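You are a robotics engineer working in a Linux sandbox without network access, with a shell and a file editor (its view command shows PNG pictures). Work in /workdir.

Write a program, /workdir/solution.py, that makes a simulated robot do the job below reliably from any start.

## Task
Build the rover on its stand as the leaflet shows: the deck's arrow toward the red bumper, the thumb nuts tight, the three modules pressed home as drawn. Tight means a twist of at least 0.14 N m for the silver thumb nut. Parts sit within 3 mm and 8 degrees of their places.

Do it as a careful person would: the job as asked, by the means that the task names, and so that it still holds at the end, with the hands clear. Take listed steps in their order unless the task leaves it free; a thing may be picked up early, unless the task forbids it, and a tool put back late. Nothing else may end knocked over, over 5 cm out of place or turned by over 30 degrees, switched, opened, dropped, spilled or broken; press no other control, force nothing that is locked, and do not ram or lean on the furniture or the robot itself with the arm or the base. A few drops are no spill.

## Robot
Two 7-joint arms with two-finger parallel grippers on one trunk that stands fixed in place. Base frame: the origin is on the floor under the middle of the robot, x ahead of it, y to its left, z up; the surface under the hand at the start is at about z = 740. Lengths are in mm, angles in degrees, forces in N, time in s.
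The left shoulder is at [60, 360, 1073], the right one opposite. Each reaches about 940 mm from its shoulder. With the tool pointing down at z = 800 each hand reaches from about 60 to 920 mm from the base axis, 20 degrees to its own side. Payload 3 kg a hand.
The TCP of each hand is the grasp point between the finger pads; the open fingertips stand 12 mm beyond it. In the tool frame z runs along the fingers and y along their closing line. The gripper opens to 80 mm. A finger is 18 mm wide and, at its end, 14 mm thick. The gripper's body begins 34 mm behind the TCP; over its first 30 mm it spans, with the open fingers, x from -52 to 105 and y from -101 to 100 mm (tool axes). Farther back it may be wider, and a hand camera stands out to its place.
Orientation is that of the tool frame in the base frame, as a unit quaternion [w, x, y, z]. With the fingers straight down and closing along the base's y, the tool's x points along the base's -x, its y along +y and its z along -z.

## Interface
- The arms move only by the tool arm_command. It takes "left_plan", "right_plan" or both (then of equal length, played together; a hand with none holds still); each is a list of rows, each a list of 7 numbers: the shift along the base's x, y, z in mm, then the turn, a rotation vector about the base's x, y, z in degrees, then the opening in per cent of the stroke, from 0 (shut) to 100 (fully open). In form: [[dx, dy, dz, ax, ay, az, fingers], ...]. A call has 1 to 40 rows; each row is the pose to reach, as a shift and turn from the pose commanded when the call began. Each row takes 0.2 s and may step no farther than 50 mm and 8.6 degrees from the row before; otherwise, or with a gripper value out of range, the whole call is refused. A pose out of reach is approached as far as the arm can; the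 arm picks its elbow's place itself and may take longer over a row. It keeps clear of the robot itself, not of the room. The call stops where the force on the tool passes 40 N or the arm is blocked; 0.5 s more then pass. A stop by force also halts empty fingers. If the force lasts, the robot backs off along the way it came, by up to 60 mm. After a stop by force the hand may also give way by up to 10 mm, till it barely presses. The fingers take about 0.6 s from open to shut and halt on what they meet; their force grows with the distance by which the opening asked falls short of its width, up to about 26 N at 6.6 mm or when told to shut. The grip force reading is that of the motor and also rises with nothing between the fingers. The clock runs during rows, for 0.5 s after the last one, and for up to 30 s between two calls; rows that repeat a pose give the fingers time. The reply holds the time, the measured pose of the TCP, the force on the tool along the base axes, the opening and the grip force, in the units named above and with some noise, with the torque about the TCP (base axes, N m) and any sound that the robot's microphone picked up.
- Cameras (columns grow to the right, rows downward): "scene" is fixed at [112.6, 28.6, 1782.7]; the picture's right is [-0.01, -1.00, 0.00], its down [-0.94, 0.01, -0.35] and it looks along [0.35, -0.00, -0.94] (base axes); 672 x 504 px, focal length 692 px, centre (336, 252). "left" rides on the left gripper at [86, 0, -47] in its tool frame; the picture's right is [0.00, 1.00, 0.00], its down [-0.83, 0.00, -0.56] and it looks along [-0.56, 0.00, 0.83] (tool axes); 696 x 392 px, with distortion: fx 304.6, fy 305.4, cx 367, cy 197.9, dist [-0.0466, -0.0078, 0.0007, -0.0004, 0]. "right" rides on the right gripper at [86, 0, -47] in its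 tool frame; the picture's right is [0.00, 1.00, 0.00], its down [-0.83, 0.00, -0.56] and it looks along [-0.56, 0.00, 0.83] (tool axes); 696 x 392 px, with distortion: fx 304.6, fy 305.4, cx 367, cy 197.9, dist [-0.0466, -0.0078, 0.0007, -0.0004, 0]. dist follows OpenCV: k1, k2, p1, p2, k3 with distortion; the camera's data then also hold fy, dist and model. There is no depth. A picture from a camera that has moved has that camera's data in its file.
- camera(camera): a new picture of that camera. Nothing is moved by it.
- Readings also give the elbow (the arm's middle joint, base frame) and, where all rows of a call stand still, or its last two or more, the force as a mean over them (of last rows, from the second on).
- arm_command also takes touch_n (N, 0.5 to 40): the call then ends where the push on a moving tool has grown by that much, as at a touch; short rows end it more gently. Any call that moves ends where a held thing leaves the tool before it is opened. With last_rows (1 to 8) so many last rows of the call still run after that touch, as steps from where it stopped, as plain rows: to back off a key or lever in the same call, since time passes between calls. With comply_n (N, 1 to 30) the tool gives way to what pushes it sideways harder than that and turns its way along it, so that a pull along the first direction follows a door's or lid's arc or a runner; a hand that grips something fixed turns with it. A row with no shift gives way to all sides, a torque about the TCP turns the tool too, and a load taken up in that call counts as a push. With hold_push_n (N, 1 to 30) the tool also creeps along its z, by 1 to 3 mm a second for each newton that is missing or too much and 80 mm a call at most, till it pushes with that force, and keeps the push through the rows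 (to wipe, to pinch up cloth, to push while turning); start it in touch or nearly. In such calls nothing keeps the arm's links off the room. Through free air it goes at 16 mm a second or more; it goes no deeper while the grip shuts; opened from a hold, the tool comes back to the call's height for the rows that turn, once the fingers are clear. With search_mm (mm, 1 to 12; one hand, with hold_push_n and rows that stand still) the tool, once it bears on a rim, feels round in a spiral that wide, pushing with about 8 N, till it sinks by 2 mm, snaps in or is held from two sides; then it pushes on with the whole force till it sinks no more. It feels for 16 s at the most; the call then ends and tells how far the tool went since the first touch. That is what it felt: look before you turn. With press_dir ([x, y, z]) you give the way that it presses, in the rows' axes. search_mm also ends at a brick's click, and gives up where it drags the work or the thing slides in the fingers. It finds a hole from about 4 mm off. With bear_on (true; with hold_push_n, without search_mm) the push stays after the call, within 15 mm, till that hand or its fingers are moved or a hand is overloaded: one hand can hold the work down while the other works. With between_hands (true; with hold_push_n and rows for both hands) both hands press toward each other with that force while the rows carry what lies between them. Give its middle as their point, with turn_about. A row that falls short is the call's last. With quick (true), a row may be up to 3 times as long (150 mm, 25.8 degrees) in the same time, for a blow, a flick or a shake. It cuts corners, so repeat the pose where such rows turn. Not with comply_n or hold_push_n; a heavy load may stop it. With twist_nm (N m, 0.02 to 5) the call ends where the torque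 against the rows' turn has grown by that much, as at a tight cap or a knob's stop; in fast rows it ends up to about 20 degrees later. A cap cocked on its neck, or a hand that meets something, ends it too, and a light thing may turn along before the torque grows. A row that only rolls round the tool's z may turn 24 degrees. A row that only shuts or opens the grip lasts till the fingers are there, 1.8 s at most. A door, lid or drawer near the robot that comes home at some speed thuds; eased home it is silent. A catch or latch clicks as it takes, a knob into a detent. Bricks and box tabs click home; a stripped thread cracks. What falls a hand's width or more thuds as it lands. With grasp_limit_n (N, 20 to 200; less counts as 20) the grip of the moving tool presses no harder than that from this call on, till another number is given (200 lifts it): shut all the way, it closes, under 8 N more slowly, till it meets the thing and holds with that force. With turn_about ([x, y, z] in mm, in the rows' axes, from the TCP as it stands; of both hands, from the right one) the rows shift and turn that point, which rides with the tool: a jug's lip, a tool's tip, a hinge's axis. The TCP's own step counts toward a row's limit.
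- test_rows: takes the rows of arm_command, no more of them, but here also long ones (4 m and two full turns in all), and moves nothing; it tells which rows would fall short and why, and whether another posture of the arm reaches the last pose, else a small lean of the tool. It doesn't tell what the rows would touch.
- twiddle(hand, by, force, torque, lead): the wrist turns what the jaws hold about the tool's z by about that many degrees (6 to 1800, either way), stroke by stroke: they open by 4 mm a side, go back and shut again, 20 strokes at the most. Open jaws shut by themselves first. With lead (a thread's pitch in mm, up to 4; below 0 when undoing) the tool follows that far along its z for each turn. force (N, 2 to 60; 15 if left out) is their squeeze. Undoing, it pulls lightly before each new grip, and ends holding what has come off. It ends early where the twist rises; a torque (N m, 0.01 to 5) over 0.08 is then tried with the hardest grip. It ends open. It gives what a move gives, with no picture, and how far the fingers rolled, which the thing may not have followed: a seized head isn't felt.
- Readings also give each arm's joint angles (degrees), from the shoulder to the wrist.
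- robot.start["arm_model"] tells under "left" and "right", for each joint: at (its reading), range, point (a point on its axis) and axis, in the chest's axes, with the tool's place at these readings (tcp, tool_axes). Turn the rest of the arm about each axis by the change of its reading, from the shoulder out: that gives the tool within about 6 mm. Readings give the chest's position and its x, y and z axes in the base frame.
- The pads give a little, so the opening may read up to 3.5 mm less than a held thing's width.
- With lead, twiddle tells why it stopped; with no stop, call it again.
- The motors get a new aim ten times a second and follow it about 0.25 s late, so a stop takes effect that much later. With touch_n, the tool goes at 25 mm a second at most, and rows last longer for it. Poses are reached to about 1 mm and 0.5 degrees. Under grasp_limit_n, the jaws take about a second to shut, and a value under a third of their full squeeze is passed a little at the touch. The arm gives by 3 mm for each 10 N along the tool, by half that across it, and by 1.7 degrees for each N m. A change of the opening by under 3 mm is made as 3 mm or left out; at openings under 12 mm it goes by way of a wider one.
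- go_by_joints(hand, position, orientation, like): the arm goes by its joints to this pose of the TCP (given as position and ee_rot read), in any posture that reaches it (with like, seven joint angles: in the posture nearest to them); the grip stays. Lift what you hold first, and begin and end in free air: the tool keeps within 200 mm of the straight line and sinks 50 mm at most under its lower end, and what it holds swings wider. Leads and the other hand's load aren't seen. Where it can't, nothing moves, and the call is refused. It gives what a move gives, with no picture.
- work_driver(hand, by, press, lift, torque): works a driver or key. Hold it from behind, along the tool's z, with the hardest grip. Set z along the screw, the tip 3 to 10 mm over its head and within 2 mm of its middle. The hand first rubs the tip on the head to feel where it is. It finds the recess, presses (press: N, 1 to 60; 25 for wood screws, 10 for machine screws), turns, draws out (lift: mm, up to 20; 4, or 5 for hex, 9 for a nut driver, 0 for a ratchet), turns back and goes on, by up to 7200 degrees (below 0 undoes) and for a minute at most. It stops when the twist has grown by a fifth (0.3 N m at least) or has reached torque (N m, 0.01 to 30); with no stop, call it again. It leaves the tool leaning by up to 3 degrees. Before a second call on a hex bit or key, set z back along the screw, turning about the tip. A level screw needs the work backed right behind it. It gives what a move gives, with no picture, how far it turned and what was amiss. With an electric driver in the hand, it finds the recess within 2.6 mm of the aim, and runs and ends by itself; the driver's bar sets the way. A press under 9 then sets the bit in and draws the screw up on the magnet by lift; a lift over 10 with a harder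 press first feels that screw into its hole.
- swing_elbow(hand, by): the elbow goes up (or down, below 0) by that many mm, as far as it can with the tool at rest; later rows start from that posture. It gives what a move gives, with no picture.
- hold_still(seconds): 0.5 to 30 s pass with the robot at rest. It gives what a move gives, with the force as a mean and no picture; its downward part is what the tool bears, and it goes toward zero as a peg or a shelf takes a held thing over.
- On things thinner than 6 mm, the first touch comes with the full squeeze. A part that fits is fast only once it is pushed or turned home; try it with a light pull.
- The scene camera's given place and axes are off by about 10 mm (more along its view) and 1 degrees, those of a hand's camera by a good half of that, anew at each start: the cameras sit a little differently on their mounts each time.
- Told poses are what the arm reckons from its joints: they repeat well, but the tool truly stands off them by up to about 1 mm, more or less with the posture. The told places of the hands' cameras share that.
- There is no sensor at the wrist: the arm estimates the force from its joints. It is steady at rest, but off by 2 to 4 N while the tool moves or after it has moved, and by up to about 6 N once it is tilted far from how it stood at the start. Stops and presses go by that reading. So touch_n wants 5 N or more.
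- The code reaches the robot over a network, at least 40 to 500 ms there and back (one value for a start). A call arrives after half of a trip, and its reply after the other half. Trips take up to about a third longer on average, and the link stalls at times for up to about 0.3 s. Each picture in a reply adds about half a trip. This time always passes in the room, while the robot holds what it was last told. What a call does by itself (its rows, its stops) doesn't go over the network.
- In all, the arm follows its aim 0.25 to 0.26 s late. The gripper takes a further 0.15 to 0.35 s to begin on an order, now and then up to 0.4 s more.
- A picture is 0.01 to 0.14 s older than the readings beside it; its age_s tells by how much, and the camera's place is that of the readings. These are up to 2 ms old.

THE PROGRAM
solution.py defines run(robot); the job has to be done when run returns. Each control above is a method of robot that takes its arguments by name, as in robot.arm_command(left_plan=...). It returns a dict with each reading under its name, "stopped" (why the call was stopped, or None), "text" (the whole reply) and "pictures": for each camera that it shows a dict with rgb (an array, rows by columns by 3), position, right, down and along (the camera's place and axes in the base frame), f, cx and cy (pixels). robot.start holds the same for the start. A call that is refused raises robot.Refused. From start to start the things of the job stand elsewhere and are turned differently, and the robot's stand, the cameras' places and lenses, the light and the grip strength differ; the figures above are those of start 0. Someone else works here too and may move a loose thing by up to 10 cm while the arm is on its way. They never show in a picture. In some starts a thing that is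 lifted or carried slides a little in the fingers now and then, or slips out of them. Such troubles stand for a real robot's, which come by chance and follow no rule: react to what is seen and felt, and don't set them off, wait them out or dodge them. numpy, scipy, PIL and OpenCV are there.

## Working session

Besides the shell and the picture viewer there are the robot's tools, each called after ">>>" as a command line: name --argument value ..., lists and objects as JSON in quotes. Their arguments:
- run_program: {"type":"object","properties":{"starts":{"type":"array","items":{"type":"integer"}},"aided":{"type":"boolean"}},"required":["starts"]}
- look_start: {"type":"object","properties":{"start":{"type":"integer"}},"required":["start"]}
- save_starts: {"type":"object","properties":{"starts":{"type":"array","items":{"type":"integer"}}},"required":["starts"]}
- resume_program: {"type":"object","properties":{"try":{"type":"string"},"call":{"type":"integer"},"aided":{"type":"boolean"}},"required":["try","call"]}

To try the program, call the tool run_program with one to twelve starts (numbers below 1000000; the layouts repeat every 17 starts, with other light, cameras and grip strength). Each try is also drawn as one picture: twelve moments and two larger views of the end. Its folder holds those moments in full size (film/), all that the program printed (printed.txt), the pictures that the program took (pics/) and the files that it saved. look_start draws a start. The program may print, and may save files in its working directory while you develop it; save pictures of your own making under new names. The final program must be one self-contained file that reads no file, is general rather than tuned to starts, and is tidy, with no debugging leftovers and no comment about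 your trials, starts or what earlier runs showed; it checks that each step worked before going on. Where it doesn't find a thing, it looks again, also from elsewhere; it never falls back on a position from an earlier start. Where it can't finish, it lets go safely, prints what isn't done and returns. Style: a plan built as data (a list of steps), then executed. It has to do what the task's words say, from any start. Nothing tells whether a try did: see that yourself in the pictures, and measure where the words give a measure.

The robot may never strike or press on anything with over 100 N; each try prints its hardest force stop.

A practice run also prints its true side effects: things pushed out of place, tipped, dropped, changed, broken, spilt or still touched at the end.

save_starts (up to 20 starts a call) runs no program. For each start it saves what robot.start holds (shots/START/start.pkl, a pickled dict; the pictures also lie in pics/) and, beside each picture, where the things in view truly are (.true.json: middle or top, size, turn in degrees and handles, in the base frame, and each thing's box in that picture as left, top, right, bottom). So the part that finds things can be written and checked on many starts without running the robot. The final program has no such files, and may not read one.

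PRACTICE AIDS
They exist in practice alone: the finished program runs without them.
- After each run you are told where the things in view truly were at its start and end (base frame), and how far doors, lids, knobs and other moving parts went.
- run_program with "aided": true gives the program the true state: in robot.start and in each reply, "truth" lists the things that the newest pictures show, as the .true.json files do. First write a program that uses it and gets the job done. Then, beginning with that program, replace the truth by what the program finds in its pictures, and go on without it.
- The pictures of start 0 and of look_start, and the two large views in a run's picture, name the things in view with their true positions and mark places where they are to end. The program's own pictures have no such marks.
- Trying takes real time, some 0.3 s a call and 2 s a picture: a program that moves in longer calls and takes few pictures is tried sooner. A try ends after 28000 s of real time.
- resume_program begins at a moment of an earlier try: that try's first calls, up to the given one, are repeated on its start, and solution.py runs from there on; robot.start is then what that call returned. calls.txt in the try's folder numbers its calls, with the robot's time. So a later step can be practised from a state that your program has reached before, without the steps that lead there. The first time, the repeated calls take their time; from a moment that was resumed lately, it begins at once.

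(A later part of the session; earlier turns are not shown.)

```bash
cd /workdir; cat dev/src/a_geom.py dev/src/b_kit.py dev/src/c_view.py
```

```text
"""Builds the rover kit on its stand with two arms and their hand cameras.

Lengths are in mm and angles in degrees; a pose is a 4 x 4 matrix.
"""
import itertools
from collections import namedtuple
from functools import cached_property

import cv2
import numpy as np
from scipy import ndimage
from scipy.optimize import least_squares
from scipy.spatial.transform import Rotation

# ---------------------------------------------------------------- geometry

X, Y, Z = np.eye(3)


def unit(v):
    v = np.asarray(v, float)
    return v / np.maximum(np.linalg.norm(v, axis=-1, keepdims=True), 1e-9)


def length(v):
    return np.linalg.norm(v, axis=-1)


def ramp(value, zero, one):
    return np.clip((value - zero) / (one - zero), 0, 1)


def angle(a, b):
    return np.degrees(np.arccos(np.clip(np.sum(unit(a) * unit(b), -1), -1, 1)))


def turn(vector):
    return Rotation.from_rotvec(vector, degrees=True).as_matrix()


def turn_vector(matrix):
    return Rotation.from_matrix(matrix).as_rotvec(degrees=True)


def turn_onto(a, b):
    """The shortest turn that takes direction a to direction b."""
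    axis = np.cross(a, b)
    if length(axis) < 1e-6:
        axis = np.cross(a, X if abs(a[0]) < 0.9 else Y)
    return turn(unit(axis) * angle(a, b))


def pose(at=(0, 0, 0), axes=np.eye(3)):
    matrix = np.zeros(np.broadcast_shapes(np.shape(at)[:-1], np.shape(axes)[:-2]) + (4, 4))
    matrix[..., :3, :3], matrix[..., :3, 3], matrix[..., 3, 3] = axes, at, 1
    return matrix


def nudge(six):
    return pose(six[:3], turn(six[3:]))


def inverse(p):
    return pose(-p[:3, 3] @ p[:3, :3], p[:3, :3].T)


def moved(p, shift):
    return pose(p[..., :3, 3] + shift, p[..., :3, :3])


def outward(p, points):
    return np.asarray(points, float) @ p[:3, :3].T + p[:3, 3]


def carried(poses, points):
    """The same points under each of many poses."""
    return points @ poses[:, :3, :3].swapaxes(1, 2) + poses[:, None, :3, 3]


def inward(p, points):
    return (np.asarray(points, float) - p[:3, 3]) @ p[:3, :3]


def difference(a, b):
    """The shift and turn, in the outer axes, that take pose a to pose b."""
    swing = turn_vector(b[..., :3, :3] @ a[..., :3, :3].swapaxes(-1, -2))
    return np.concatenate([b[..., :3, 3] - a[..., :3, 3], swing], -1)


def stepped(p, six):
    return pose(p[..., :3, 3] + six[..., :3], turn(six[..., 3:]) @ p[..., :3, :3])


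def apart(a, b):
    six = difference(a, b)
    return length(six[..., :3]), length(six[..., 3:])


def directions(count):
    """Evenly spread unit vectors."""
    k = np.arange(count) + 0.5
    z, around = 1 - 2 * k / count, np.pi * (1 + 5 ** 0.5) * k
    return np.c_[np.sqrt(1 - z * z) * np.cos(around), np.sqrt(1 - z * z) * np.sin(around), z]


# ---------------------------------------------------------------- shapes

PALE, WHITE, METAL, DARK, BLUE, YELLOW, GREEN, RED, ORANGE, MIXED = range(10)
COLOURS = np.array([(150, 150, 145), (190, 190, 190), (160, 160, 160), (30, 30, 30), (25, 40, 150),
                    (190, 165, 15), (25, 130, 45), (170, 30, 20), (215, 130, 15), (80, 50, 50)], float)
Solid = namedtuple("Solid", "paint centre half axis")


def box(paint, size, at):
    return Solid(paint, np.array(at, float), np.array(size, float) / 2, -1)


def rod(paint, diameter, long, at, axis=2):
    half = np.full(3, diameter / 2)
    half[axis] = long / 2
    return Solid(paint, np.array(at, float), half, axis)


def walls(paint, inner, thick, high, at):
    """Four walls round a rectangle; at is the middle of their foot."""
    (wide, deep), centre = inner, np.add(at, (0, 0, high / 2))
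    return ([box(paint, (thick, deep + 2 * thick, high), centre + s * X * (wide + thick) / 2) for s in (-1, 1)]
            + [box(paint, (wide, thick, high), centre + s * Y * (deep + thick) / 2) for s in (-1, 1)])


def spaced(half, step):
    count = max(1, int(round(2 * half / step)))
    return (2 * np.arange(count) + 1) / count - 1


def ring(solid, step):
    """Unit vectors round a rod, and the tangents there."""
    count = max(12, int(2 * np.pi * solid.half[solid.axis - 1] / step))
    a = 2 * np.pi * np.arange(count)[:, None] / count
    u, v = np.eye(3)[solid.axis - 2], np.eye(3)[solid.axis - 1]
    return np.cos(a) * u + np.sin(a) * v, np.cos(a) * v - np.sin(a) * u


class Shape:
    """A rigid thing made of boxes and rods, with sample points on its edges and faces."""

    def __init__(self, solids, step=2.0):
        self.solids, self.step = solids, step
        self.paint, self.centre, self.half, self.axis = map(np.array, zip(*solids))
        self.low, self.high = (self.centre - self.half).min(0), (self.centre + self.half).max(0)
        self.middle, self.radius = (self.low + self.high) / 2, length(self.high - self.low) / 2

    def cast(self, origin, rays):
        """How far each unit ray goes till it meets the shape, and the paint there."""
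        depth, paint = np.full(len(rays), np.inf), np.full(len(rays), PALE)
        offsets = origin - self.centre
        grazing = (offsets @ rays.T) ** 2 > np.sum(offsets ** 2 - self.half ** 2, 1)[:, None]
        for index in np.flatnonzero(grazing.any(1)):
            solid, o, near = self.solids[index], offsets[index, :, None], np.flatnonzero(grazing[index])
            d = rays[near].T.copy()
            d[abs(d) < 1e-9] = 1e-9
            enter, leave = -o / d - solid.half[:, None] / abs(d), -o / d + solid.half[:, None] / abs(d)
            if solid.axis >= 0:
                flat = np.arange(3) != solid.axis
                a, b = np.sum(d[flat] ** 2, 0), np.sum(o[flat] * d[flat], 0)
                square = b * b - a * (np.sum(o[flat] ** 2) - solid.half[solid.axis - 1] ** 2)
                root = np.sign(square) * np.sqrt(abs(square))
                enter[flat], leave[flat] = (-b - root) / a, (-b + root) / a
            enter, leave = enter.max(0), leave.min(0)
            hit = (enter < leave) & (leave > 0) & (enter < depth[near])
            depth[near[hit]], paint[near[hit]] = enter[hit], solid.paint
        return depth, paint

    def distance(self, points):
        """Signed distance of points from the surface."""
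        best = np.full(len(points), np.inf)
        for solid in self.solids:
            p = points - solid.centre
            if solid.axis < 0:
                q = abs(p) - solid.half
            else:
                k = solid.axis
                q = np.c_[np.hypot(p[:, k - 1], p[:, k - 2]) - solid.half[k - 1], abs(p[:, k]) - solid.half[k]]
            best = np.minimum(best, length(np.maximum(q, 0)) + np.minimum(q.max(1), 0))
        return best

    @cached_property
    def wires(self):
        """Points, tangents, normals (only on a rod's flank, which is an edge where seen grazing), solids."""
        rows = []
        for i, solid in enumerate(self.solids):
            found = []
            if solid.axis < 0:
                for k, s, t in itertools.product(range(3), (-1, 1), (-1, 1)):
                    along, u, v = np.eye(3)[k], np.eye(3)[k - 1], np.eye(3)[k - 2]
                    if solid.half[k] > 0.9:
                        found += [(a * along + s * u + t * v, along, 0 * X) for a in spaced(solid.half[k], self.step)]
            else:
                along = np.eye(3)[solid.axis]
                for s in (-1, 1):
                    found += [(r + s * along, t, 0 * X) for r, t in zip(*ring(solid, self.step))]
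                if solid.half[solid.axis] > 0.9:
                    flank = ring(solid, solid.half[solid.axis - 1] * 0.17)[0]
                    found += [(r + a * along, along, r) for r in flank for a in spaced(solid.half[solid.axis], self.step)]
            rows += [(solid.centre + u * solid.half, t, n, i) for u, t, n in found]
        return [np.array(column) for column in zip(*rows)]

    @cached_property
    def edges(self):
        bare = self.distance(self.wires[0]) > -0.01
        return [column[bare] for column in self.wires]

    @cached_property
    def rims(self):
        """For each solid, points whose hull it is."""
        points, _, normals, index = self.wires
        return [points[(index == i) & ~normals.any(1)] for i in range(len(self.solids))]

    def faces(self, step):
        """Points, normals, areas and paints on the bare surface."""
        rows = []
        for solid in self.solids:
            for k, s in itertools.product(range(3) if solid.axis < 0 else [solid.axis], (-1, 1)):
                normal, u, v = s * np.eye(3)[k], np.eye(3)[k - 1], np.eye(3)[k - 2]
                us, vs = spaced(solid.half[k - 1], step), spaced(solid.half[k - 2], step)
                area = 4 * solid.half[k - 1] * solid.half[k - 2] / len(us) / len(vs)
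                rows += [(solid.centre + (normal + a * u + b * v) * solid.half, normal, area, solid.paint)
                         for a in us for b in vs if solid.axis < 0 or a * a + b * b < 1]
            if solid.axis >= 0:
                k = solid.axis
                around, along = ring(solid, step)[0], spaced(solid.half[k], step)
                area = 4 * np.pi * solid.half[k - 1] * solid.half[k] / len(around) / len(along)
                rows += [(solid.centre + (r + a * np.eye(3)[k]) * solid.half, r, area, solid.paint)
                         for r in around for a in along]
        points, normals, areas, paints = map(np.array, zip(*rows))
        bare = self.distance(points + 0.02 * normals) > 0
        return points[bare], normals[bare], areas[bare], paints[bare]


def cast(bodies, eye, rays):
    """The nearest hits of rays on several bodies, each a shape with its pose."""
    depth, paint = np.full(len(rays), np.inf), np.full(len(rays), PALE)
    for shape, where in bodies:
        far, colour = shape.cast(inward(where, eye), rays @ where[:3, :3])
        depth, paint = np.minimum(far, depth), np.where(far < depth, colour, paint)
    return depth, paint


def outline(shape, where, eye, others=(), wanted=True):
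    """The edge points that show from an eye: their numbers, the ways across them, and the paints on both sides."""
    points, tangents, normals, _ = shape.edges
    rays = unit(points - inward(where, eye))
    index = np.flatnonzero(wanted & (abs(np.sum(rays * normals, 1)) < 0.088) & (abs(np.sum(rays * tangents, 1)) < 0.95))
    across = unit(np.cross(rays[index], tangents[index])) @ where[:3, :3].T
    sights = outward(where, points[index]) - eye
    beside = unit(np.concatenate([sights + shift * across for shift in (0, -0.35, 0.35)]))
    depth, paint = (column.reshape(3, -1) for column in cast([(shape, where), *others], eye, beside))
    shown = depth[0] > length(sights) - 0.8 - 4 * length(normals[index])
    shown &= (paint[1] != paint[2]) | (paint[1] == WHITE) | (paint[1] == METAL)
    return index[shown], across[shown], paint[1:].T[shown]


# ---------------------------------------------------------------- the kit
# The kit's frame lies on the table under the middle of the chassis: x toward the bumper, z up.

TABLE_HEIGHT, WALL, LEAFLET_WIDTH = 740, 660, 420
MAT_TOP, PLATE_TOP, DECK_TOP, STUD_TOP = 8, 42, 69, 81
CORNERS = [(-1, 1), (1, 1), (-1, -1), (1, -1)]
STUDS = [(40 * a, 36 * b) for a, b in CORNERS]
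POCKETS = [(84 * a, 26 * b) for a, b in CORNERS]
BLOCKS = [(x, y) for x in (-280, -190) for y in (17.5, -92.5)]
HOLDERS = [(222, -95, 32), (285, -95, 47), (342, -95, 21.6)]
DECK_ON_RAILS = (255, 20, 23)

TABLE, MAT = box(PALE, (1220, 700, 30), (50, 137, -15)), box(PALE, (780, 280, MAT_TOP), (0, -55, MAT_TOP / 2))
BENCH = Shape([TABLE, MAT], step=6)
SHADE = Shape([box(DARK, (256, 128, 1), (0, 0, MAT_TOP))])
LEAFLET = Shape([box(MIXED, (LEAFLET_WIDTH + 10, 330, 6), (0, 0, 0))], step=10)
CHASSIS = Shape(
    [box(PALE, (232, 92, 3), (0, 0, 40.5)), box(RED, (10, 79, 9), (120, 0, PLATE_TOP))]
    + [wall for x, y in POCKETS for wall in walls(DARK, (41.1, 35.1), 2, 6.2, (x, y, PLATE_TOP))]
    + walls(DARK, (37.1, 71.1), 2, 6.2, (0, 0, PLATE_TOP))
    + [rod(METAL, 4.5, 38, (x, y, PLATE_TOP + 19)) for x, y in STUDS], step=3)
BOARD = Shape(
    [box(DARK, (130, 70, 31), (0, 0, 23.5)), box(YELLOW, (85, 14, 0.1), (328, -183, MAT_TOP))]
    + [box(DARK, (35.8, 29.8, 22), (x, y, MAT_TOP + 11)) for x, y in BLOCKS]
    + [rod(DARK, 4.2, 6, (10 + 45 * k, -100, MAT_TOP + 3)) for k in range(4)]
    + [wall for x, y, long in HOLDERS for wall in walls(DARK, (6.2, long - 6), 3, 10, (x, y, MAT_TOP))], step=3)
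FIXTURES = Shape(CHASSIS.solids + BOARD.solids, step=3)

DRIVE = Shape([box(BLUE, (40, 34, 20), (0, 0, -0.7)), box(MIXED, (30, 16, 0.1), (0, -2, 9.3)),
               rod(DARK, 59.2, 9.6, (0, 28, 0), 1), rod(YELLOW, 49.2, 10, (0, 28, 0), 1)])
BATTERY = Shape([box(GREEN, (36, 70, 19), (0, 0, 0))] + [box(WHITE, (14.1, 60.2, 0.1), (x, 0, 9.5)) for x in (-8, 8)])
SPACER = Shape([rod(WHITE, 12.1, 23.8, (0, 0, 0)), rod(DARK, 5.4, 23.9, (0, 0, 0))], step=1.2)
NUT = Shape([rod(METAL, 21.4, 9, (0, 0, 1.5)), rod(METAL, 12.5, 3, (0, 0, -4.5)), rod(DARK, 5.4, 12.1, (0, 0, 0))],
            step=1.5)
DECK = Shape([box(ORANGE, (199.4, 85.6, 3), (0, 0, -1.5)), box(DARK, (19.5, 21.5, 29.6), (0, 0, 14.8)),
              box(DARK, (9, 18.6, 39), (0, 0, 19.5)), box(DARK, (9, 44, 9), (78, 0, 4.5)),
              box(DARK, (9, 28.8, 9), (-78, 0, 4.5))] + [rod(MIXED, 6, 0.1, (x, y, 0)) for x, y in STUDS], step=3)
DRIVER = Shape([box(RED, (34, 40, 0.1), (0, 0, 0)), box(PALE, (34, 40, 1.5), (0, 0, -0.8)),
                box(RED, (34, 40, 0.1), (0, 0, -1.6)), box(DARK, (5.5, 25, 8), (0, 0, -5.6)),
                box(DARK, (15.6, 15.6, 9), (0, 3.1, 4.5))] + [rod(METAL, 6, 6.8, (x, -9, 3.4)) for x in (-12.5, 12.5)])
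CONTROLLER = Shape([box(DARK, (21, 51, 1.3), (0, 0, -0.65)), box(DARK, (5.5, 40.4, 8), (0, 0, -5.3)),
                    box(METAL, (7.6, 5.6, 2.6), (0, 25.1, 1.3)), box(METAL, (3.8, 3, 0.8), (4, -9.2, 0.4)),
                    box(METAL, (13, 2.2, 0.1), (0, -14.2, 0)), box(METAL, (16, 3, 0.1), (0, 23.8, 0))]
                   + [box(METAL, (3.6, 4.3, 1.2), (x, 13.8, 0.6)) for x in (-4.1, 4.1)]
                   + [box(METAL, (2.4, 50, 0.6), (x, 0, 0.3)) for x in (-9.3, 9.3)], step=1.5)
SONAR = Shape([box(WHITE, (12, 46, 22), (0, 0, 0)), box(DARK, (5.5, 14.6, 8), (0, 0, -15))]
              + [rod(METAL, 16, 6, (9, y, 0), 0) for y in (-13, 13)]
              + [rod(DARK, 13.4, 0.1, (12, y, 0), 0) for y in (-13, 13)])

STROKE, FINGERTIP = 80, 12.5
FINGER = Shape([box(DARK, (wide, thick, front - back), (0, thick / 2, (front + back) / 2)) for wide, thick, back, front
                in ((18, 14, -5.5, FINGERTIP), (20, 18, -12, -5.5), (21, 22, -18, -12), (21, 26, -34, -18))])
PALM = Shape([box(WHITE, (40, 202, 30), (0, 0, -49)), box(WHITE, (62, 204, 42), (0, 0, -85)),
              box(WHITE, (26, 30, 38), (-40, 0, -63)), box(DARK, (37, 44, 34), (88.5, 0, -66)),
              box(DARK, (56, 30, 30), (54, 0, -83)), rod(WHITE, 120, 130, (0, 0, -171))])


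def finger_poses(opening):
    """Where the two fingers are in the tool frame."""
    return [pose(opening / 2 * Y), pose(-opening / 2 * Y, turn(180 * Z))]


# Two opposite faces that the jaws can hold: their middle, the size of the box that they bound, the axis
< truncated lines 326-332 >
...here jaws hold it, which ways up it can rest, and which turns leave it alike."""

    def __init__(self, name, count, shape, grips, steady_rests, other_rests=(), alike=(0 * Z,)):
        self.name, self.count, self.shape, self.grips = name, count, shape, grips
        self.steady_rests, self.rests = unit(steady_rests), unit([steady_rests[0], *other_rests, *steady_rests[1:]])
        self.alike, self.round = pose(axes=turn(np.array(alike))), len(alike) > 2
        self.skin = np.concatenate(shape.rims)
        self.corners = self.skin[np.unique(np.argmax(self.skin @ directions(80).T, 0))]

    @cached_property
    def sketches(self):
        """For each direction of sight: edge points, their tangents, face points, their paints, and both weights."""
        shape, rows = self.shape, []
        points, normals, areas, colours = shape.faces(shape.step)
        for sight in SIGHTS:
            eye = shape.middle + 200 * sight
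            shown = outline(shape, np.eye(4), eye)[0]
            drawn = length(np.cross(shape.edges[1][shown], sight))
            bare = shape.cast(eye, unit(points - eye))[0] > length(points - eye) - 0.05
            telling = bare * areas * abs(normals @ sight) * np.where(colours > METAL, 1, 0.12)
            e, f = (np.searchsorted(np.cumsum(w), (np.arange(48) + 0.5) / 48 * w.sum()) for w in (drawn, telling))
            rows.append((shape.edges[0][shown[e]].T, shape.edges[1][shown[e]].T, points[f].T, colours[f],
                         drawn.sum(), telling.sum()))
        edges, tangents, faces, colours, drawn, telling = map(np.array, zip(*rows))
        return *map(np.float32, (edges, tangents, faces)), colours, drawn / drawn.mean(), telling / telling.mean()

    @cached_property
    def grasps(self):
        """Tool poses in the part's frame at which the pads hold it well and nothing else of the hand meets it."""
        found = []
        for grip in self.grips:
            across, half = np.eye(3)[grip.axis], np.array(grip.size) / 2 * (np.arange(3) != grip.axis)
            face = np.array(list(itertools.product(*(h * spaced(h, 1.5) for h in half))))
            width, step = grip.size[grip.axis], np.clip(half.max() / 5, 1.5, 4)
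            shifts = np.array([(a * step, 0, b) for a in range(-5, 6) for b in np.arange(-half.max() - 12, 4, 0.7 * step)])
            for degrees in np.arange(0, 360, 7.5):
                along = turn(degrees * across) @ np.roll(across, 1)
                axes = np.c_[np.cross(across, along), across, along]
                pads = face @ axes - shifts[:, None]
                depth = np.minimum(9 - abs(pads[..., 0]), np.minimum(FINGERTIP - 0.5 - pads[..., 2], pads[..., 2] + 7))
                hold = np.minimum(ramp(depth, 0, 2.5).sum(1) / np.sum(length(face) < 7.5), 1)
                kept, hold = shifts[hold > 0.33], hold[hold > 0.33]
                skin = (self.skin[::2] - grip.centre) @ axes - kept[:, None]
                beside = np.maximum(abs(skin[..., 0]) - 10, skin[..., 2] - FINGERTIP)
                room = np.minimum(np.where(abs(skin[..., 1]) > width / 2 + 0.3, beside, 9), skin[..., 2] + 33).min(1)
                lever = (self.shape.middle - grip.centre) @ axes - kept - 4 * Z
                costs = grip.cost + 3 * (1 - hold) ** 2 + 0.03 * abs(lever[:, 0]) + 0.01 * abs(lever[:, 2]) + ramp(room, 5, 1)
                tools, costs = pose(grip.centre + kept @ axes.T, axes)[room > 2], costs[room > 2]
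                for flip in (0,) if self.round else (0, 180):
                    found.append((tools @ pose(axes=turn(flip * Z)), width + 0 * costs, costs, len(found) + 0 * costs))
        return Grasps(*(np.concatenate(column) for column in zip(*found)))


SIGHTS = directions(160)
ROUND = [a * Z for a in range(0, 360, 15)]
KINDS = {kind.name: kind for kind in [
    Kind("deck", 1, DECK, [Grip((0, 0, 18), (19.5, 21.5, 22), 1), Grip((0, 0, 18), (19.5, 21.5, 22), 0, 0.3)], [Z]),
    Kind("wheel drive", 4, DRIVE,
         [Grip((0, 0, -0.7), (40, 34, 20), 0), Grip((0, 0, -0.7), (40, 34, 20), 2, 0.3)]
         + [Grip((x, 28, z), (14, 10, 14), 1, 1.0) for x, _, z in turn(np.outer(range(0, 360, 45), Y)) @ (21 * X)]
         + [Grip((0, 28, 0), (59.2, 10, 0), 0, 1.5), Grip((0, 28, 0), (0, 10, 59.2), 2, 1.5)],
         [(0, 0.44, 0.9), Y, -Y, (0.97, 0.24, 0), (-0.97, 0.24, 0), (0, 0.42, -0.91)]),
    Kind("battery", 1, BATTERY, [Grip((0, 0, 0), (36, 70, 19), 0), Grip((0, 0, 0), (36, 70, 19), 2, 0.3),
                                 Grip((0, 0, 0), (36, 70, 19), 1, 1)], [Z, X, -X, -Z, Y, -Y], [], [0 * Z, 180 * Z]),
    Kind("motor driver", 1, DRIVER, [Grip((0, 0, -0.8), (34, 40, 0), 0), Grip((0, 0, -0.8), (34, 40, 0), 1, 0.1),
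                                     Grip((0, 3.1, 4.5), (15.6, 15.6, 9), 1, 0.6)],
         [Z, (0.5, 0, 0.87), (-0.5, 0, 0.87), -Z]),
    Kind("controller", 1, CONTROLLER, [Grip((0, 0, -0.6), (21, 51, 0), 0), Grip((0, 1.2, 0), (8, 53.4, 0), 1, 1.5)],
         [Z, (1, 0, 1), (-1, 0, 1), -Z]),
    Kind("range sensor", 1, SONAR, [Grip((0, 0, 0), (12, 46, 22), 1), Grip((3, 0, 0), (18, 16, 10), 0, 1),
                                    Grip((0, 0, -4), (5.5, 14.6, 30), 2, 1)], [X, Y, -Y, -X, -Z], [Z]),
    Kind("thumb nut", 4, NUT, [Grip((0, 0, 1.5), (0, 21.4, 9), 1), Grip((0, 0, 0), (9, 9, 12), 2, 0.5)], [Z, X, -Z], [], ROUND),
    Kind("spacer", 4, SPACER, [Grip((0, 0, 0), (0, 12, 24), 1), Grip((0, 0, 0), (8, 8, 24), 2, 0.5)], [Z, X], [],
         ROUND + [turn(half / 2) @ (180 * X) for half in ROUND]),
]}


# ---------------------------------------------------------------- pictures

def sample(image, uv, smooth=cv2.INTER_LINEAR):
    """Values of an image at a table of pixel places."""
    return cv2.remap(image, uv.astype(np.float32), None, smooth, borderMode=cv2.BORDER_REPLICATE)


def nearest(maps, uv, layers=0):
    """Values of a map, or of a stack of maps, at the nearest pixels."""
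    high, wide = maps.shape[-2:]
    cols, rows = np.clip(uv[..., 0] + 0.5, 0, wide - 1).astype(int), np.clip(uv[..., 1] + 0.5, 0, high - 1).astype(int)
    return maps.ravel()[(layers * high + rows) * wide + cols]


def blur(image, sigma):
    return cv2.GaussianBlur(np.asarray(image, np.float32), (0, 0), sigma)


def grow(image, radius):
    return cv2.dilate(image, cv2.getStructuringElement(cv2.MORPH_ELLIPSE, (2 * radius + 1,) * 2))


def paints(image):
    """For each paint, how well each pixel of a balanced picture agrees with it, from 0 to 1."""
    hue, colour, bright = cv2.split(cv2.cvtColor(np.asarray(image, np.float32), cv2.COLOR_RGB2HSV))

    def tint(middle, wide, least):
        near = ramp(abs((hue - middle + 180) % 360 - 180), wide + 4, wide - 4)
        return near * ramp(colour, least, least + 0.15) * ramp(colour * bright, 80 * least, 140 * least)

    maps = {BLUE: tint(238, 28, 0.2), YELLOW: tint(56, 13, 0.5), GREEN: tint(135, 35, 0.25),
            RED: tint(358, 20, 0.3), ORANGE: tint(31, 12, 0.4)}
    plain = 1 - np.max(list(maps.values()), axis=0)
    maps[DARK] = ramp(bright, 105, 60) * plain
    maps[PALE] = maps[WHITE] = maps[METAL] = ramp(bright, 50, 95) * plain
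    maps[MIXED] = 1 - np.maximum(maps[BLUE], 0.7 * maps[PALE])
    return np.array([maps[k] for k in sorted(maps)], np.float32)


def slopes(image):
    """The structure tensor of a colour picture: its trace, and its direction as a complex number."""
    across, down = (cv2.Sobel(image, cv2.CV_32F, a, 1 - a, scale=1 / 8) for a in (1, 0))
    return np.mean(across ** 2 + down ** 2, 2), np.mean((across + 1j * down) ** 2, 2)


def camera_pose(picture):
    axes = Rotation.from_matrix(np.c_[picture["right"], picture["down"], picture["along"]])
    return pose(picture["position"], axes.as_matrix())


class View:
    """A picture of a hand camera, with the poses of the camera and of the tool."""

    def __init__(self, picture, mount, opening):
        self.rgb, self.opening = picture["rgb"], opening
        self.size = np.array(self.rgb.shape[1::-1])
        self.focal = np.array([picture["f"], picture.get("fy", picture["f"])])
        self.principal = np.array([picture["cx"], picture["cy"]])
        self.dist = np.array(picture.get("dist", np.zeros(5)), float)
        self.pose = self.told = camera_pose(picture)
        self.tool = self.told_tool = self.told @ inverse(mount)
        pixels = self.rgb[::4, ::4].reshape(-1, 3) + 1.0
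        pale = (pixels.min(1) > 0.55 * pixels.max(1)) & (pixels.max(1) > 0.5 * np.percentile(pixels.max(1), 80))
        self.gain = np.float32(COLOURS[PALE, 0] / np.median(pixels[pale] if pale.any() else pixels, axis=0))

    def placed(self, frame, correction):
        """Gives the poses in another frame, the camera's with its calibration."""
        self.pose, self.tool = inverse(frame) @ self.told @ correction, inverse(frame) @ self.told_tool
        self.__dict__.pop("fingers", None)
        return self

    @property
    def eye(self):
        return self.pose[:3, 3]

    @property
    def balanced(self):
        """The picture scaled so that its pale parts are a middling grey."""
        return self.rgb * self.gain

    def project(self, points):
        c = inward(self.pose, points)
        depth = np.maximum(c[..., 2], 1)
        x, y = c[..., 0] / depth, c[..., 1] / depth
        k1, k2, p1, p2, k3 = self.dist
        r2 = np.minimum(x * x + y * y, 3.2)
        gain = 1 + r2 * (k1 + r2 * (k2 + r2 * k3)) + np.clip(2 * p1 * y + 2 * p2 * x, -0.1, 0.1)
        return np.stack([x * gain + p2 * r2, y * gain + p1 * r2], -1) * self.focal + self.principal

    def rays(self, uv):
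        """Unit rays of pixels, in the camera's axes."""
        matrix = np.r_[np.c_[np.diag(self.focal), self.principal], [Z]]
        flat = cv2.undistortPointsIter(np.array(uv, float).reshape(-1, 1, 2), matrix, self.dist, None, None,
                                       (cv2.TERM_CRITERIA_COUNT, 20, 0)).reshape(-1, 2)
        return unit(np.c_[flat, np.ones(len(flat))])

    def cover(self, bodies, margin):
        """A mask of the pixels that show these bodies, each a shape with its pose."""
        mask = np.zeros(self.rgb.shape[:2], np.uint8)
        for shape, where in bodies:
            for rim in shape.rims:
                points = outward(where, rim)
                points = points[inward(self.pose, points)[:, 2] > 15]
                if len(points):
                    cv2.fillConvexPoly(mask, cv2.convexHull(np.rint(self.project(points)).astype(np.int32)), 1)
        return grow(mask, margin)

    @cached_property
    def fingers(self):
        return self.cover([(FINGER, self.tool @ finger) for finger in finger_poses(self.opening)], 4)

    @cached_property
    def busy(self):
        """At half size: how much each pixel is coloured, or amid corners and curves."""
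        image = blur(self.balanced, 0.7)
        power, direction = slopes(image)
        corners = blur(power, 3) - np.hypot(blur(direction.real, 3), blur(direction.imag, 3))
        coloured = paints(image[::2, ::2])[[BLUE, YELLOW, GREEN, RED]].max(0)
        return np.float16(np.maximum(ramp(np.sqrt(abs(corners[::2, ::2])), 1.5, 6), coloured))

    def shows(self, uv):
        return ((uv > 5) & (uv < self.size - 6)).all(-1) & (nearest(self.fingers, uv) == 0)


def locate_kit(views):
    """The kit's rough pose, by sliding its pattern of colours over a map of the table, and how well it fits."""
    cell, reach = 4, 460
    xs, ys = np.arange(100 - reach, 950 + reach, cell), np.arange(-600 - reach, 600 + reach, cell)
    grid = np.stack([*np.meshgrid(xs, ys, indexing="ij"), np.zeros((len(xs), len(ys)))], -1)
    tops = [(p + at, n, a, c) for shape, at in ((FIXTURES, 0), (DECK, DECK_ON_RAILS)) for p, n, a, c in [shape.faces(3)]]
    points, normals, areas, colours = (np.concatenate(column) for column in zip(*tops))
    layers = []
    for paint, low, high in ((ORANGE, 20, 25), (RED, 40, 50), (DARK, 45, 50), (DARK, 15, 31)):
        chosen = (colours == paint) & (normals[:, 2] > 0.5) & (points[:, 2] > low) & (points[:, 2] < high)
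        total, count = 0, 1e-3
        for view in views:
            uv = view.project(grid + Z * (TABLE_HEIGHT + points[chosen, 2].mean()))
            shown = view.shows(uv)
            total, count = total + shown * nearest(paints(blur(view.balanced, 0.7)), uv, paint), count + shown
        contrast = blur(total / count, 1.2) - blur(total / count, 16 if paint == ORANGE else 6)
        layers.append((contrast, points[chosen], areas[chosen] / areas[chosen].sum()))
    bins = [np.arange(-reach, reach + 2 * cell, cell) - cell / 2] * 2
    best = (-np.inf, None)
    for yaw in range(-180, 180, 3):
        axes, score = turn(yaw * Z), 0
        for contrast, spots, weights in layers:
            pattern = np.histogram2d(*(spots @ axes.T)[:, :2].T, bins, weights=weights)[0]
            score = score + cv2.matchTemplate(contrast, pattern.astype(np.float32), cv2.TM_CCORR)
        i, j = np.unravel_index(score.argmax(), score.shape)
        if score[i, j] > best[0]:
            best = (score[i, j], pose((xs[i] + reach, ys[j] + reach, TABLE_HEIGHT), axes))
    return best[1], best[0]


def calibrate(views):
    """How one hand's camera sits on its mount, from features that its pictures share, and where those features are."""
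    sift = cv2.SIFT_create(900, contrastThreshold=0.02, enable_precise_upscale=True)
    features = [sift.detectAndCompute(cv2.cvtColor(view.rgb, cv2.COLOR_RGB2GRAY), None) for view in views]
    pairs = np.array([(i, j, best.queryIdx, *keys[best.queryIdx].pt, *others[best.trainIdx].pt)
                      for (i, (keys, marks)), (j, (others, theirs)) in itertools.combinations(enumerate(features), 2)
                      if len(keys) > 1 and len(others) > 1
                      for best, second in cv2.BFMatcher().knnMatch(marks, theirs, k=2)
                      if best.distance < 0.75 * second.distance])
    pairs = pairs[length(pairs[:, 3:5] - pairs[:, 5:]) > 3]
    told = np.array([view.told for view in views])
    ends = [(pairs[:, k].astype(int), views[0].rays(pairs[:, 3 + 2 * k:5 + 2 * k])) for k in (0, 1)]

    def sightlines(six):
        poses = told @ nudge(six)
        return [(poses[index, :3, 3], np.einsum("nij,nj->ni", poses[index, :3, :3], rays)) for index, rays in ends]

    def misses(six):
        (start, a), (end, b) = sightlines(six)
        first, second = np.cross(end - start, a), np.cross(end - start, b)
        return views[0].focal[0] * np.sum(first * b, 1) / np.hypot(length(first), length(second) + 1e-6)

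    six = np.zeros(6)
    for scale in (3, 1, 0.4):
        six = least_squares(misses, six, loss="cauchy", f_scale=scale).x
    (start, a), (end, b) = sightlines(six)
    normal = np.cross(a, b)
    depth = np.sum(np.cross(end - start, b) * normal, 1) / (np.sum(normal ** 2, 1) + 1e-9)
    sound = (abs(misses(six)) < 1) & (length(normal) > 0.15) & (depth > 60) & (depth < 600)
    return nudge(six), (start + a * depth[:, None])[sound]
```

```bash
cd /workdir; sed -n 62,74p dev/src/b_kit.py; cat dev/src/d_fit.py dev/src/e_find.py
```

```text
    return [pose(opening / 2 * Y), pose(-opening / 2 * Y, turn(180 * Z))]


# Two opposite faces that the jaws can hold: their middle, the size of the box that they bound, the axis
# across them, and how much less this grip is liked than the best one.
Grip = namedtuple("Grip", "centre size axis cost", defaults=[0])
Grasps = namedtuple("Grasps", "tools widths costs families")


class Kind:
    """A sort of part: how it looks, where jaws hold it, which ways up it can rest, and which turns leave it alike."""

    def __init__(self, name, count, shape, grips, steady_rests, other_rests=(), alike=(0 * Z,)):


# ---------------------------------------------------------------- fitting shapes to pictures

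Match = namedtuple("Match", "view points pixels normals weights")


def match_edges(shape, where, view, others, reach):
    """Pairs a shape's edges with the picture's, up to reach pixels to either side."""
    shown = view.shows(view.project(outward(where, shape.edges[0])))
    index, across, sides = outline(shape, where, view.eye, others, shown)
    if len(index) < 6:
        return None
    points = outward(where, shape.edges[0][index])
    uv = view.project(points)
    along = unit(view.project(points + 0.1 * np.cross(unit(points - view.eye), across)) - uv)
    normals = along[:, ::-1] * (-1, 1)
    normals *= np.sign(np.sum(normals * (view.project(points + 0.1 * across) - uv), 1))[:, None]
    offsets, image = np.arange(-reach - 1.5, reach + 1.6, 0.5), view.balanced
    profile = sum(sample(image, (uv + shift * along)[:, None] + offsets[:, None] * normals[:, None], cv2.INTER_CUBIC)
                  for shift in (-1, 0, 1)) / 3
    rise = (profile[:, 3:] + profile[:, 2:-1] - profile[:, 1:-2] - profile[:, :-3]) / 2
    offsets = (offsets[3:] + offsets[:-3]) / 2
    expected = unit(COLOURS[sides[:, 1]] - COLOURS[sides[:, 0]])
    rise = np.where(sides.max(1, keepdims=True) > METAL, np.einsum("ndc,nc->nd", rise, expected), length(rise))
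    inner = rise[:, 1:-1]
    peaks = inner * (inner >= rise[:, 2:]) * (inner > rise[:, :-2]) * np.exp(-0.85 * (offsets[1:-1] / reach) ** 2)
    rows, best = np.arange(len(uv)), peaks.argmax(1) + 1
    before, top, after = (rise[rows, best + k] for k in (-1, 0, 1))
    shifts = offsets[best] + np.clip(0.25 * (before - after) / np.minimum(before - 2 * top + after, -1e-6), -0.5, 0.5)
    return Match(view, shape.edges[0][index], uv + shifts[:, None] * normals, normals, ramp(top, 4, 24) * (peaks.max(1) > 0))


def edge_misses(matches, where):
    return np.concatenate([np.sum((m.view.project(outward(where, m.points)) - m.pixels) * m.normals, 1) for m in matches])


def fit(shape, start, views, others=(), doubt=(20, 30), reaches=(4, 2.5, 1.5)):
    """Moves a shape till its edges lie on the pictures', trusting start within doubt (mm, degrees).

    Gives the pose and the share of the edges that were found.
    """
    six, share = np.zeros(6), 0.0
    trust = np.diag(2 / np.repeat(doubt, 6 // len(doubt)) ** 2)
    for reach in reaches:
        matches = [m for view in views if (m := match_edges(shape, stepped(start, six), view, others, reach))]
        if not matches:
            return start, 0.0
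        strengths = np.concatenate([m.weights for m in matches])
        misses = edge_misses(matches, stepped(start, six))
        rates = np.array([edge_misses(matches, stepped(start, six + 0.01 * e)) - misses for e in np.eye(6)]) / 0.01
        for scale in np.array([1, 0.6, 0.4, 0.3, 0.3]) * reach:
            weighted = rates * strengths / (1 + (misses / scale) ** 2) ** 2
            change = -np.linalg.solve(weighted @ rates.T + trust, weighted @ misses + trust @ six)
            six, misses = six + change, misses + change @ rates
        share = np.mean(np.sqrt(strengths) * (abs(misses) < 1))
    return stepped(start, six), share


# ---------------------------------------------------------------- finding parts

RANDOM = np.random.default_rng(0)
PATCH = 96
Patch = namedtuple("Patch", "view camera gains doubled shown")
Finding = namedtuple("Finding", "score share kind pose")


def aimed_patch(view, spot, radius, others):
    """A small picture aimed at a spot: what speaks for each paint, and for edges, beyond what known bodies explain."""
    far, axes = length(spot - view.eye), view.pose[:3, :3] @ turn_onto(Z, inward(view.pose, spot))
    focal, middle = 22 * far / radius, (PATCH - 1) / 2
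    steps = (np.arange(PATCH) - middle) / focal
    rays = unit(np.dstack([*np.meshgrid(steps, steps), np.ones((PATCH, PATCH))])) @ axes.T
    uv = view.project(view.eye + far * rays)
    image = sample(blur(view.balanced, max(0.6, 0.5 * view.focal[0] / focal)), uv)
    depth, behind = (a.reshape(PATCH, PATCH) for a in cast(others, view.eye, rays.reshape(-1, 3)))
    backed, shaded = (np.isfinite(s.cast(view.eye, rays.reshape(-1, 3))[0]).reshape(PATCH, PATCH) for s in (BENCH, SHADE))
    backed &= ~shaded | np.isfinite(depth)
    shown = view.shows(uv) & (depth > far - 0.3 * radius)
    maps = paints(image)
    gains = (maps - np.where(backed, np.take_along_axis(maps, behind[None], 0), 0.8)) * shown
    power, direction = slopes(image)
    known = cv2.morphologyEx(np.uint8(behind + np.isfinite(depth)), cv2.MORPH_GRADIENT, np.ones((3, 3))) > 0
    doubled = direction / (power + 3 * np.sqrt(power) + 2) * shown * np.where(known, 0.3, 1)
    camera = np.array([[focal, 0, middle], [0, focal, middle], Z]) @ inverse(pose(view.eye, axes))[:3]
    return Patch(view, camera, gains, doubled, shown[PATCH // 2 - 12:PATCH // 2 + 12, PATCH // 2 - 12:PATCH // 2 + 12].mean())


def score_poses(kind, poses, patches, sigma):
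    """How well the pictures speak for a part in each of these poses."""
    edges, tangents, faces, colours, drawn, telling = kind.sketches
    total = np.zeros(len(poses))
    for patch in patches:
        sight = np.einsum("nji,nj->ni", poses[:, :3, :3], patch.view.eye - poses[:, :3, 3]) - kind.shape.middle
        k = np.argmax(sight @ SIGHTS.T, 1)
        camera = np.float32(patch.camera @ poses)
        e, f = (camera[..., :3] @ points[k] + camera[..., 3:] for points in (edges, faces))
        t = camera[..., :3] @ tangents[k]
        e, f = e[:, :2] / e[:, 2:], f[:, :2] / f[:, 2:]
        u, v = (t[:, :2] - e * t[:, 2:]).swapaxes(0, 1)
        met = nearest(blur(patch.doubled.real, sigma) + 1j * blur(patch.doubled.imag, sigma), e.swapaxes(1, 2))
        total += drawn[k] * np.mean((met.real * (v * v - u * u) - 2 * met.imag * u * v) / (u * u + v * v + 1e-6), 1)
        gains = np.array([blur(gain, sigma) for gain in patch.gains])
        total += telling[k] * nearest(gains, f.swapaxes(1, 2), colours[k]).mean(1)
    return total / (sum(patch.shown for patch in patches) + 0.1)


def best_views(views, spot, radius, others, count):
    """Near views of a spot that little hides, from directions as different as may be."""
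    worth = []
    for view in views:
        probes = spot + 0.6 * radius * directions(14)
        bare = cast(others, view.eye, unit(probes - view.eye))[0] > length(spot - view.eye) - 0.3 * radius
        worth.append(ramp(np.mean(bare & view.shows(view.project(probes))), 0.3, 1) / length(spot - view.eye) ** 2)
    worth, sights, chosen = np.array(worth), np.array([view.eye - spot for view in views]), []
    while len(chosen) < count and worth.max() > 0:
        chosen.append(worth.argmax())
        worth *= ramp(angle(sights, sights[chosen[-1]]), 1, 45)
    return [views[k] for k in chosen]


def unlike(kind, a, b):
    """How far poses b are from pose a, in mm and degrees, where the part's symmetry is granted."""
    if not kind.round:
        turned = np.min([apart(a @ alike, b)[1] for alike in kind.alike], 0)
    else:
        turned = np.min([angle(s * a[:3, 2], b[..., :3, 2]) for s in np.unique(np.rint(kind.alike[:, 2, 2]))], 0)
    return length(b[..., :3, 3] - a[:3, 3]), turned


def likest(kind, a, b):
    """Of the poses that look like b, the one that is nearest to a."""
    if kind.round:
        axis = max((s * b[:3, 2] for s in np.rint(kind.alike[:, 2, 2])), key=a[:3, 2].dot)
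        return pose(b[:3, 3], turn_onto(a[:3, 2], axis) @ a[:3, :3])
    return min(b @ kind.alike, key=lambda other: apart(a, other)[1])


def shaken(kind, poses, mm, degrees):
    """Poses shifted, and turned about the part's middle, by chance."""
    six = RANDOM.normal(size=(len(poses), 6)) * np.repeat([mm, degrees], 3) * RANDOM.uniform(0.2, 1.2, (len(poses), 1))
    return poses @ pose(kind.shape.middle) @ pose(six[:, :3], turn(six[:, 3:])) @ pose(-kind.shape.middle)


def resting_poses(kind, spot, spread, relief, count=5000):
    """Poses in which a part may lie near a spot."""
    upright = np.array([turn_onto(rest, Z) for rest in kind.rests])
    tilts = RANDOM.normal(size=(count, 3)) * RANDOM.choice([0, 0, 12, 30], (count, 1))
    chosen = (len(upright) * RANDOM.random(count) ** 1.7).astype(int)
    axes = turn(RANDOM.uniform(0, 360, (count, 1)) * Z) @ turn(tilts) @ upright[chosen]
    poses = pose(spot + RANDOM.normal(size=(count, 3)) * spread - axes @ kind.shape.middle, axes)
    corners = carried(poses, kind.corners)
    ground = np.where(RANDOM.random((count, 1)) < 0.5, relief.at(corners), BARE_BENCH.at(corners))
    return moved(poses, (np.maximum(ground, 0) - corners[..., 2]).max(1)[:, None] * Z)


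def search(kind, spot, guesses, views, others):
    """The pose of a part near a spot that the pictures speak most for."""
    radius = kind.shape.radius
    views = best_views(views, spot, min(radius, 40), others, 4)
    patches = [aimed_patch(view, spot, radius, others) for view in views]

    def leaders(poses, sigma, count):
        scores, kept = score_poses(kind, poses, patches, sigma), []
        poses = poses[np.argsort(-scores)[:20 * count]]
        while len(poses) and len(kept) < count:
            kept.append(poses[0])
            mm, degrees = unlike(kind, poses[0], poses)
            poses = poses[(mm > 0.25 * radius) | (degrees > 25)]
        return np.array(kept)

    def climb(poses, sigma, sizes):
        for size in sizes:
            brood = shaken(kind, np.repeat(poses, 50, 0), size * radius, 90 * size)
            brood[::50] = poses
            scores = score_poses(kind, brood, patches, sigma).reshape(-1, 50)
            poses = brood[50 * np.arange(len(poses)) + scores.argmax(1)]
        return poses

    poses = leaders(climb(leaders(guesses, 1.8, 20), 1.2, (0.12, 0.09, 0.06)), 1, 4)
    if score_poses(kind, poses, patches, 0.6).max() < 0.3:
        return Finding(0, 0, kind, poses[0])
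    over = pose(kind.shape.middle) @ pose(axes=turn([180 * X, 180 * Y, 180 * Z, 90 * Z, -90 * Z])) @ pose(-kind.shape.middle)
    poses = leaders(climb(np.concatenate([poses, poses[0] @ over]), 0.7, (0.08, 0.06, 0.04, 0.03, 0.02)), 0.6, 3)
    fits = [fit(kind.shape, start, views, others, (2, 5), (2.5, 1.5)) for start in poses]
    scores = score_poses(kind, np.array([where for where, _ in fits]), patches, 0.6)
    return max((Finding(score, share, kind, where) for score, (where, share) in zip(scores, fits)),
               key=lambda finding: finding.score + 0.5 * finding.share)


def sunk(kind, where, others):
    """The share of a part that would lie deep within the bench or other bodies."""
    points = outward(where, kind.skin)
    return np.any([shape.distance(inward(at, points)) < -2.5 for shape, at in [(BENCH, np.eye(4)), *others]], 0).mean()


def identify(spot, kinds, views, others, relief):
    """Which of these kinds of part lies at a spot, and how; None if none does."""
    patches = [aimed_patch(view, spot, 14, others) for view in best_views(views, spot, 14, others, 3)]
    if not patches:
        return None
    present = np.mean([np.maximum(patch.gains, 0).mean((1, 2)) for patch in patches], 0)
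    findings = []
    for kind in kinds:
        tints = np.intersect1d(kind.shape.paint, (BLUE, YELLOW, GREEN, RED, ORANGE))
        if len(tints) and present[tints].sum() < 0.02:
            continue
        findings.append(search(kind, spot, resting_poses(kind, spot, 3 + 0.2 * kind.shape.radius, relief), views, others))
        for _ in range(2):
            if findings[-1].score > 0.6 and findings[-1].share < 0.68 and not kind.round:
                middle = outward(findings[-1].pose, kind.shape.middle)
                findings.append(search(kind, middle, resting_poses(kind, middle, 2.5, relief), views, others))
        if findings[-1].score > 1 and findings[-1].share > 0.68 and not kind.round:
            break
    findings = [finding for finding in findings if sunk(finding.kind, finding.pose, others) < 0.15]
    best = max(filter(credible, findings), key=merit, default=None)
    return best if best and max(finding.score for finding in findings) < best.score + 0.4 else None


def confirm(kind, where, views, others, doubt=(3, 6)):
    """The finding that comes of fitting a part where it is thought to be; None where no picture shows the place."""
    spot, radius = outward(where, kind.shape.middle), kind.shape.radius
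    views = best_views(views, spot, min(radius, 30), others, 4)
    if not views:
        return None
    where, share = fit(kind.shape, where, views, others, doubt, (5, 2.5, 1.5))
    patches = [aimed_patch(view, spot, radius, others) for view in views]
    return Finding(score_poses(kind, where[None], patches, 0.6)[0], share, kind, where)


def merit(finding):
    return finding.share + 0.3 * finding.score


def credible(finding):
    pale, plain_to_see = finding.kind.shape.paint[0] <= METAL, finding.score > 0.7 and not finding.kind.round
    return finding.score > (0.34 if pale else 0.62) and finding.share > (0.5 if plain_to_see else 0.62)


class Relief:
    """The heights of the workplace, in cells of a millimetre."""

    ORIGIN, SIZE = np.array([-700, -330]), (1460, 830)

    def __init__(self, heights=None):
        self.heights = np.full(self.SIZE[::-1], -200, np.float32) if heights is None else heights

    def at(self, points):
        return nearest(self.heights, points[..., :2] - self.ORIGIN)

    @cached_property
    def wider(self):
        """The relief with everything in it widened, by each of several margins."""
        reliefs, heights, reached = {}, self.heights, 0
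        for margin in (1, 2, 4, 6, 10, 15, 22):
            heights, reached = grow(heights, margin - reached), margin
            reliefs[margin] = Relief(heights)
        return reliefs

    def plus(self, bodies):
        heights = self.heights.copy()
        for shape, where in bodies:
            corners = outward(where, list(itertools.product(*zip(shape.low, shape.high))))[:, :2] - self.ORIGIN
            (left, top), (right, bottom) = np.clip([corners.min(0), corners.max(0) + 2], 0, self.SIZE).astype(int)
            rows, cols = (grid.ravel() for grid in np.mgrid[top:bottom, left:right])
            eye = np.r_[corners.mean(0) + self.ORIGIN, 1e6]
            for k in range(0, len(rows), 20000):
                cells = rows[k:k + 20000], cols[k:k + 20000]
                rays = unit(np.c_[np.transpose(cells[::-1]) + self.ORIGIN, 0 * cells[0]] - eye)
                heights[cells] = np.maximum(heights[cells], eye[2] + rays[:, 2] * cast([(shape, where)], eye, rays)[0])
        return Relief(heights)


BARE_BENCH = Relief().plus([(BENCH, np.eye(4))])


def odd_spots(views, bodies, centre, radius):
    """Places, the plainest first, where the pictures agree on something that the known bodies don't explain."""
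    low, high = TABLE.centre - TABLE.half + (30, 3, 0), TABLE.centre + TABLE.half - (40, 230, 0)
    low, high = np.maximum(low, centre - radius), np.minimum(high, centre + radius)
    if (high - low)[:2].min() < 10:
        return []
    grid = np.stack(np.meshgrid(np.arange(low[0], high[0], 4), np.arange(low[1], high[1], 4), (5, 13, 22, 32)), -1)
    ground = BARE_BENCH.plus(bodies).at(grid)
    grid[..., 2] += np.where(ndimage.minimum_filter(ground, (7, 7, 1)) > 20, np.minimum(ground, 80), BARE_BENCH.at(grid))
    votes, weights = 0, 0.3
    for view in views:
        uv = view.project(grid)
        weight = view.shows(uv) * (1 - nearest(view.cover(bodies, 5), uv)) * np.minimum(250 / length(grid - view.eye), 1.1) ** 4
        votes, weights = votes + weight * nearest(view.busy, uv / 2), weights + weight
    odd = ndimage.gaussian_filter(votes / weights, (1.2, 1.2, 0))
    odd += 0.5 * ndimage.gaussian_filter(odd, (3, 3, 0))
    peaks = (odd == ndimage.maximum_filter(odd, (7, 7, 9))) & (odd > 0.4)
    return list(grid[peaks][np.argsort(-odd[peaks])])


def locate_leaflet(views, points):
    """The slanted board behind the mat: its plane from the points that were seen on it, its ends from their brightness."""
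    points = points[(points[:, 1] > 130) & (points[:, 2] > 8) & (abs(points[:, 0]) < 450)]
    most, board = 12, None
    for yaw, slope in itertools.product(range(-20, 21), range(35, 76, 5)):
        axes = turn(yaw * Z) @ turn(slope * X)
        local = points @ axes
        level = np.median(local[:, 2]) if len(points) else 0
        flat = local[abs(local[:, 2] - level) < 2.5]
        if len(flat) > most:
            middle = np.percentile(flat[:, 0], (2, 98)).mean(), 160 - level / np.tan(np.radians(slope)), level
            most, board = len(flat), pose(axes @ middle, axes)
    if board is None:
        return []
    strip = outward(board, np.dstack(np.meshgrid(np.arange(-300, 300), np.arange(-150, -70, 2), 0)))
    total, count = 0, 1e-3
    for view in views:
        uv = view.project(strip)
        total, count = total + view.shows(uv) * sample(view.balanced, uv).mean(2), count + view.shows(uv)
    rise = np.gradient(ndimage.gaussian_filter1d((total / count).mean(0), 1.5))
    return [(LEAFLET, board @ pose((np.argmax(rise[:-LEAFLET_WIDTH] - rise[LEAFLET_WIDTH:]) + LEAFLET_WIDTH / 2 - 300) * X))]


def locate_clutter(views):
    """Large coloured things that lie on the table beside the mat."""
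    cell = 10
    low, high = TABLE.centre - TABLE.half, TABLE.centre + TABLE.half
    grid = np.dstack(np.meshgrid(np.arange(low[0], high[0], cell), np.arange(low[1], 400, cell), 15.0))
    votes, count = 0, 0.1
    for view in views:
        uv = view.project(grid)
        colours = sample(view.balanced, uv)
        votes, count = votes + view.shows(uv) * (colours.min(2) < 0.55 * colours.max(2)), count + view.shows(uv)
    labels, _ = ndimage.label((votes / count > 0.6) & (BARE_BENCH.at(grid) < 1))
    large = (labels > 0) & (np.bincount(labels.ravel())[labels] > 120)
    strips = [grid[run][:, 0] for run in ndimage.find_objects(ndimage.label(large, [(0, 1, 0)] * 3)[0])]
    solids = [box(MIXED, (2 * cell, cell * (len(strip) + 1), 50), strip.mean(0)) for strip in strips]
    return [(Shape(solids, step=20), np.eye(4))] if solids else []
```

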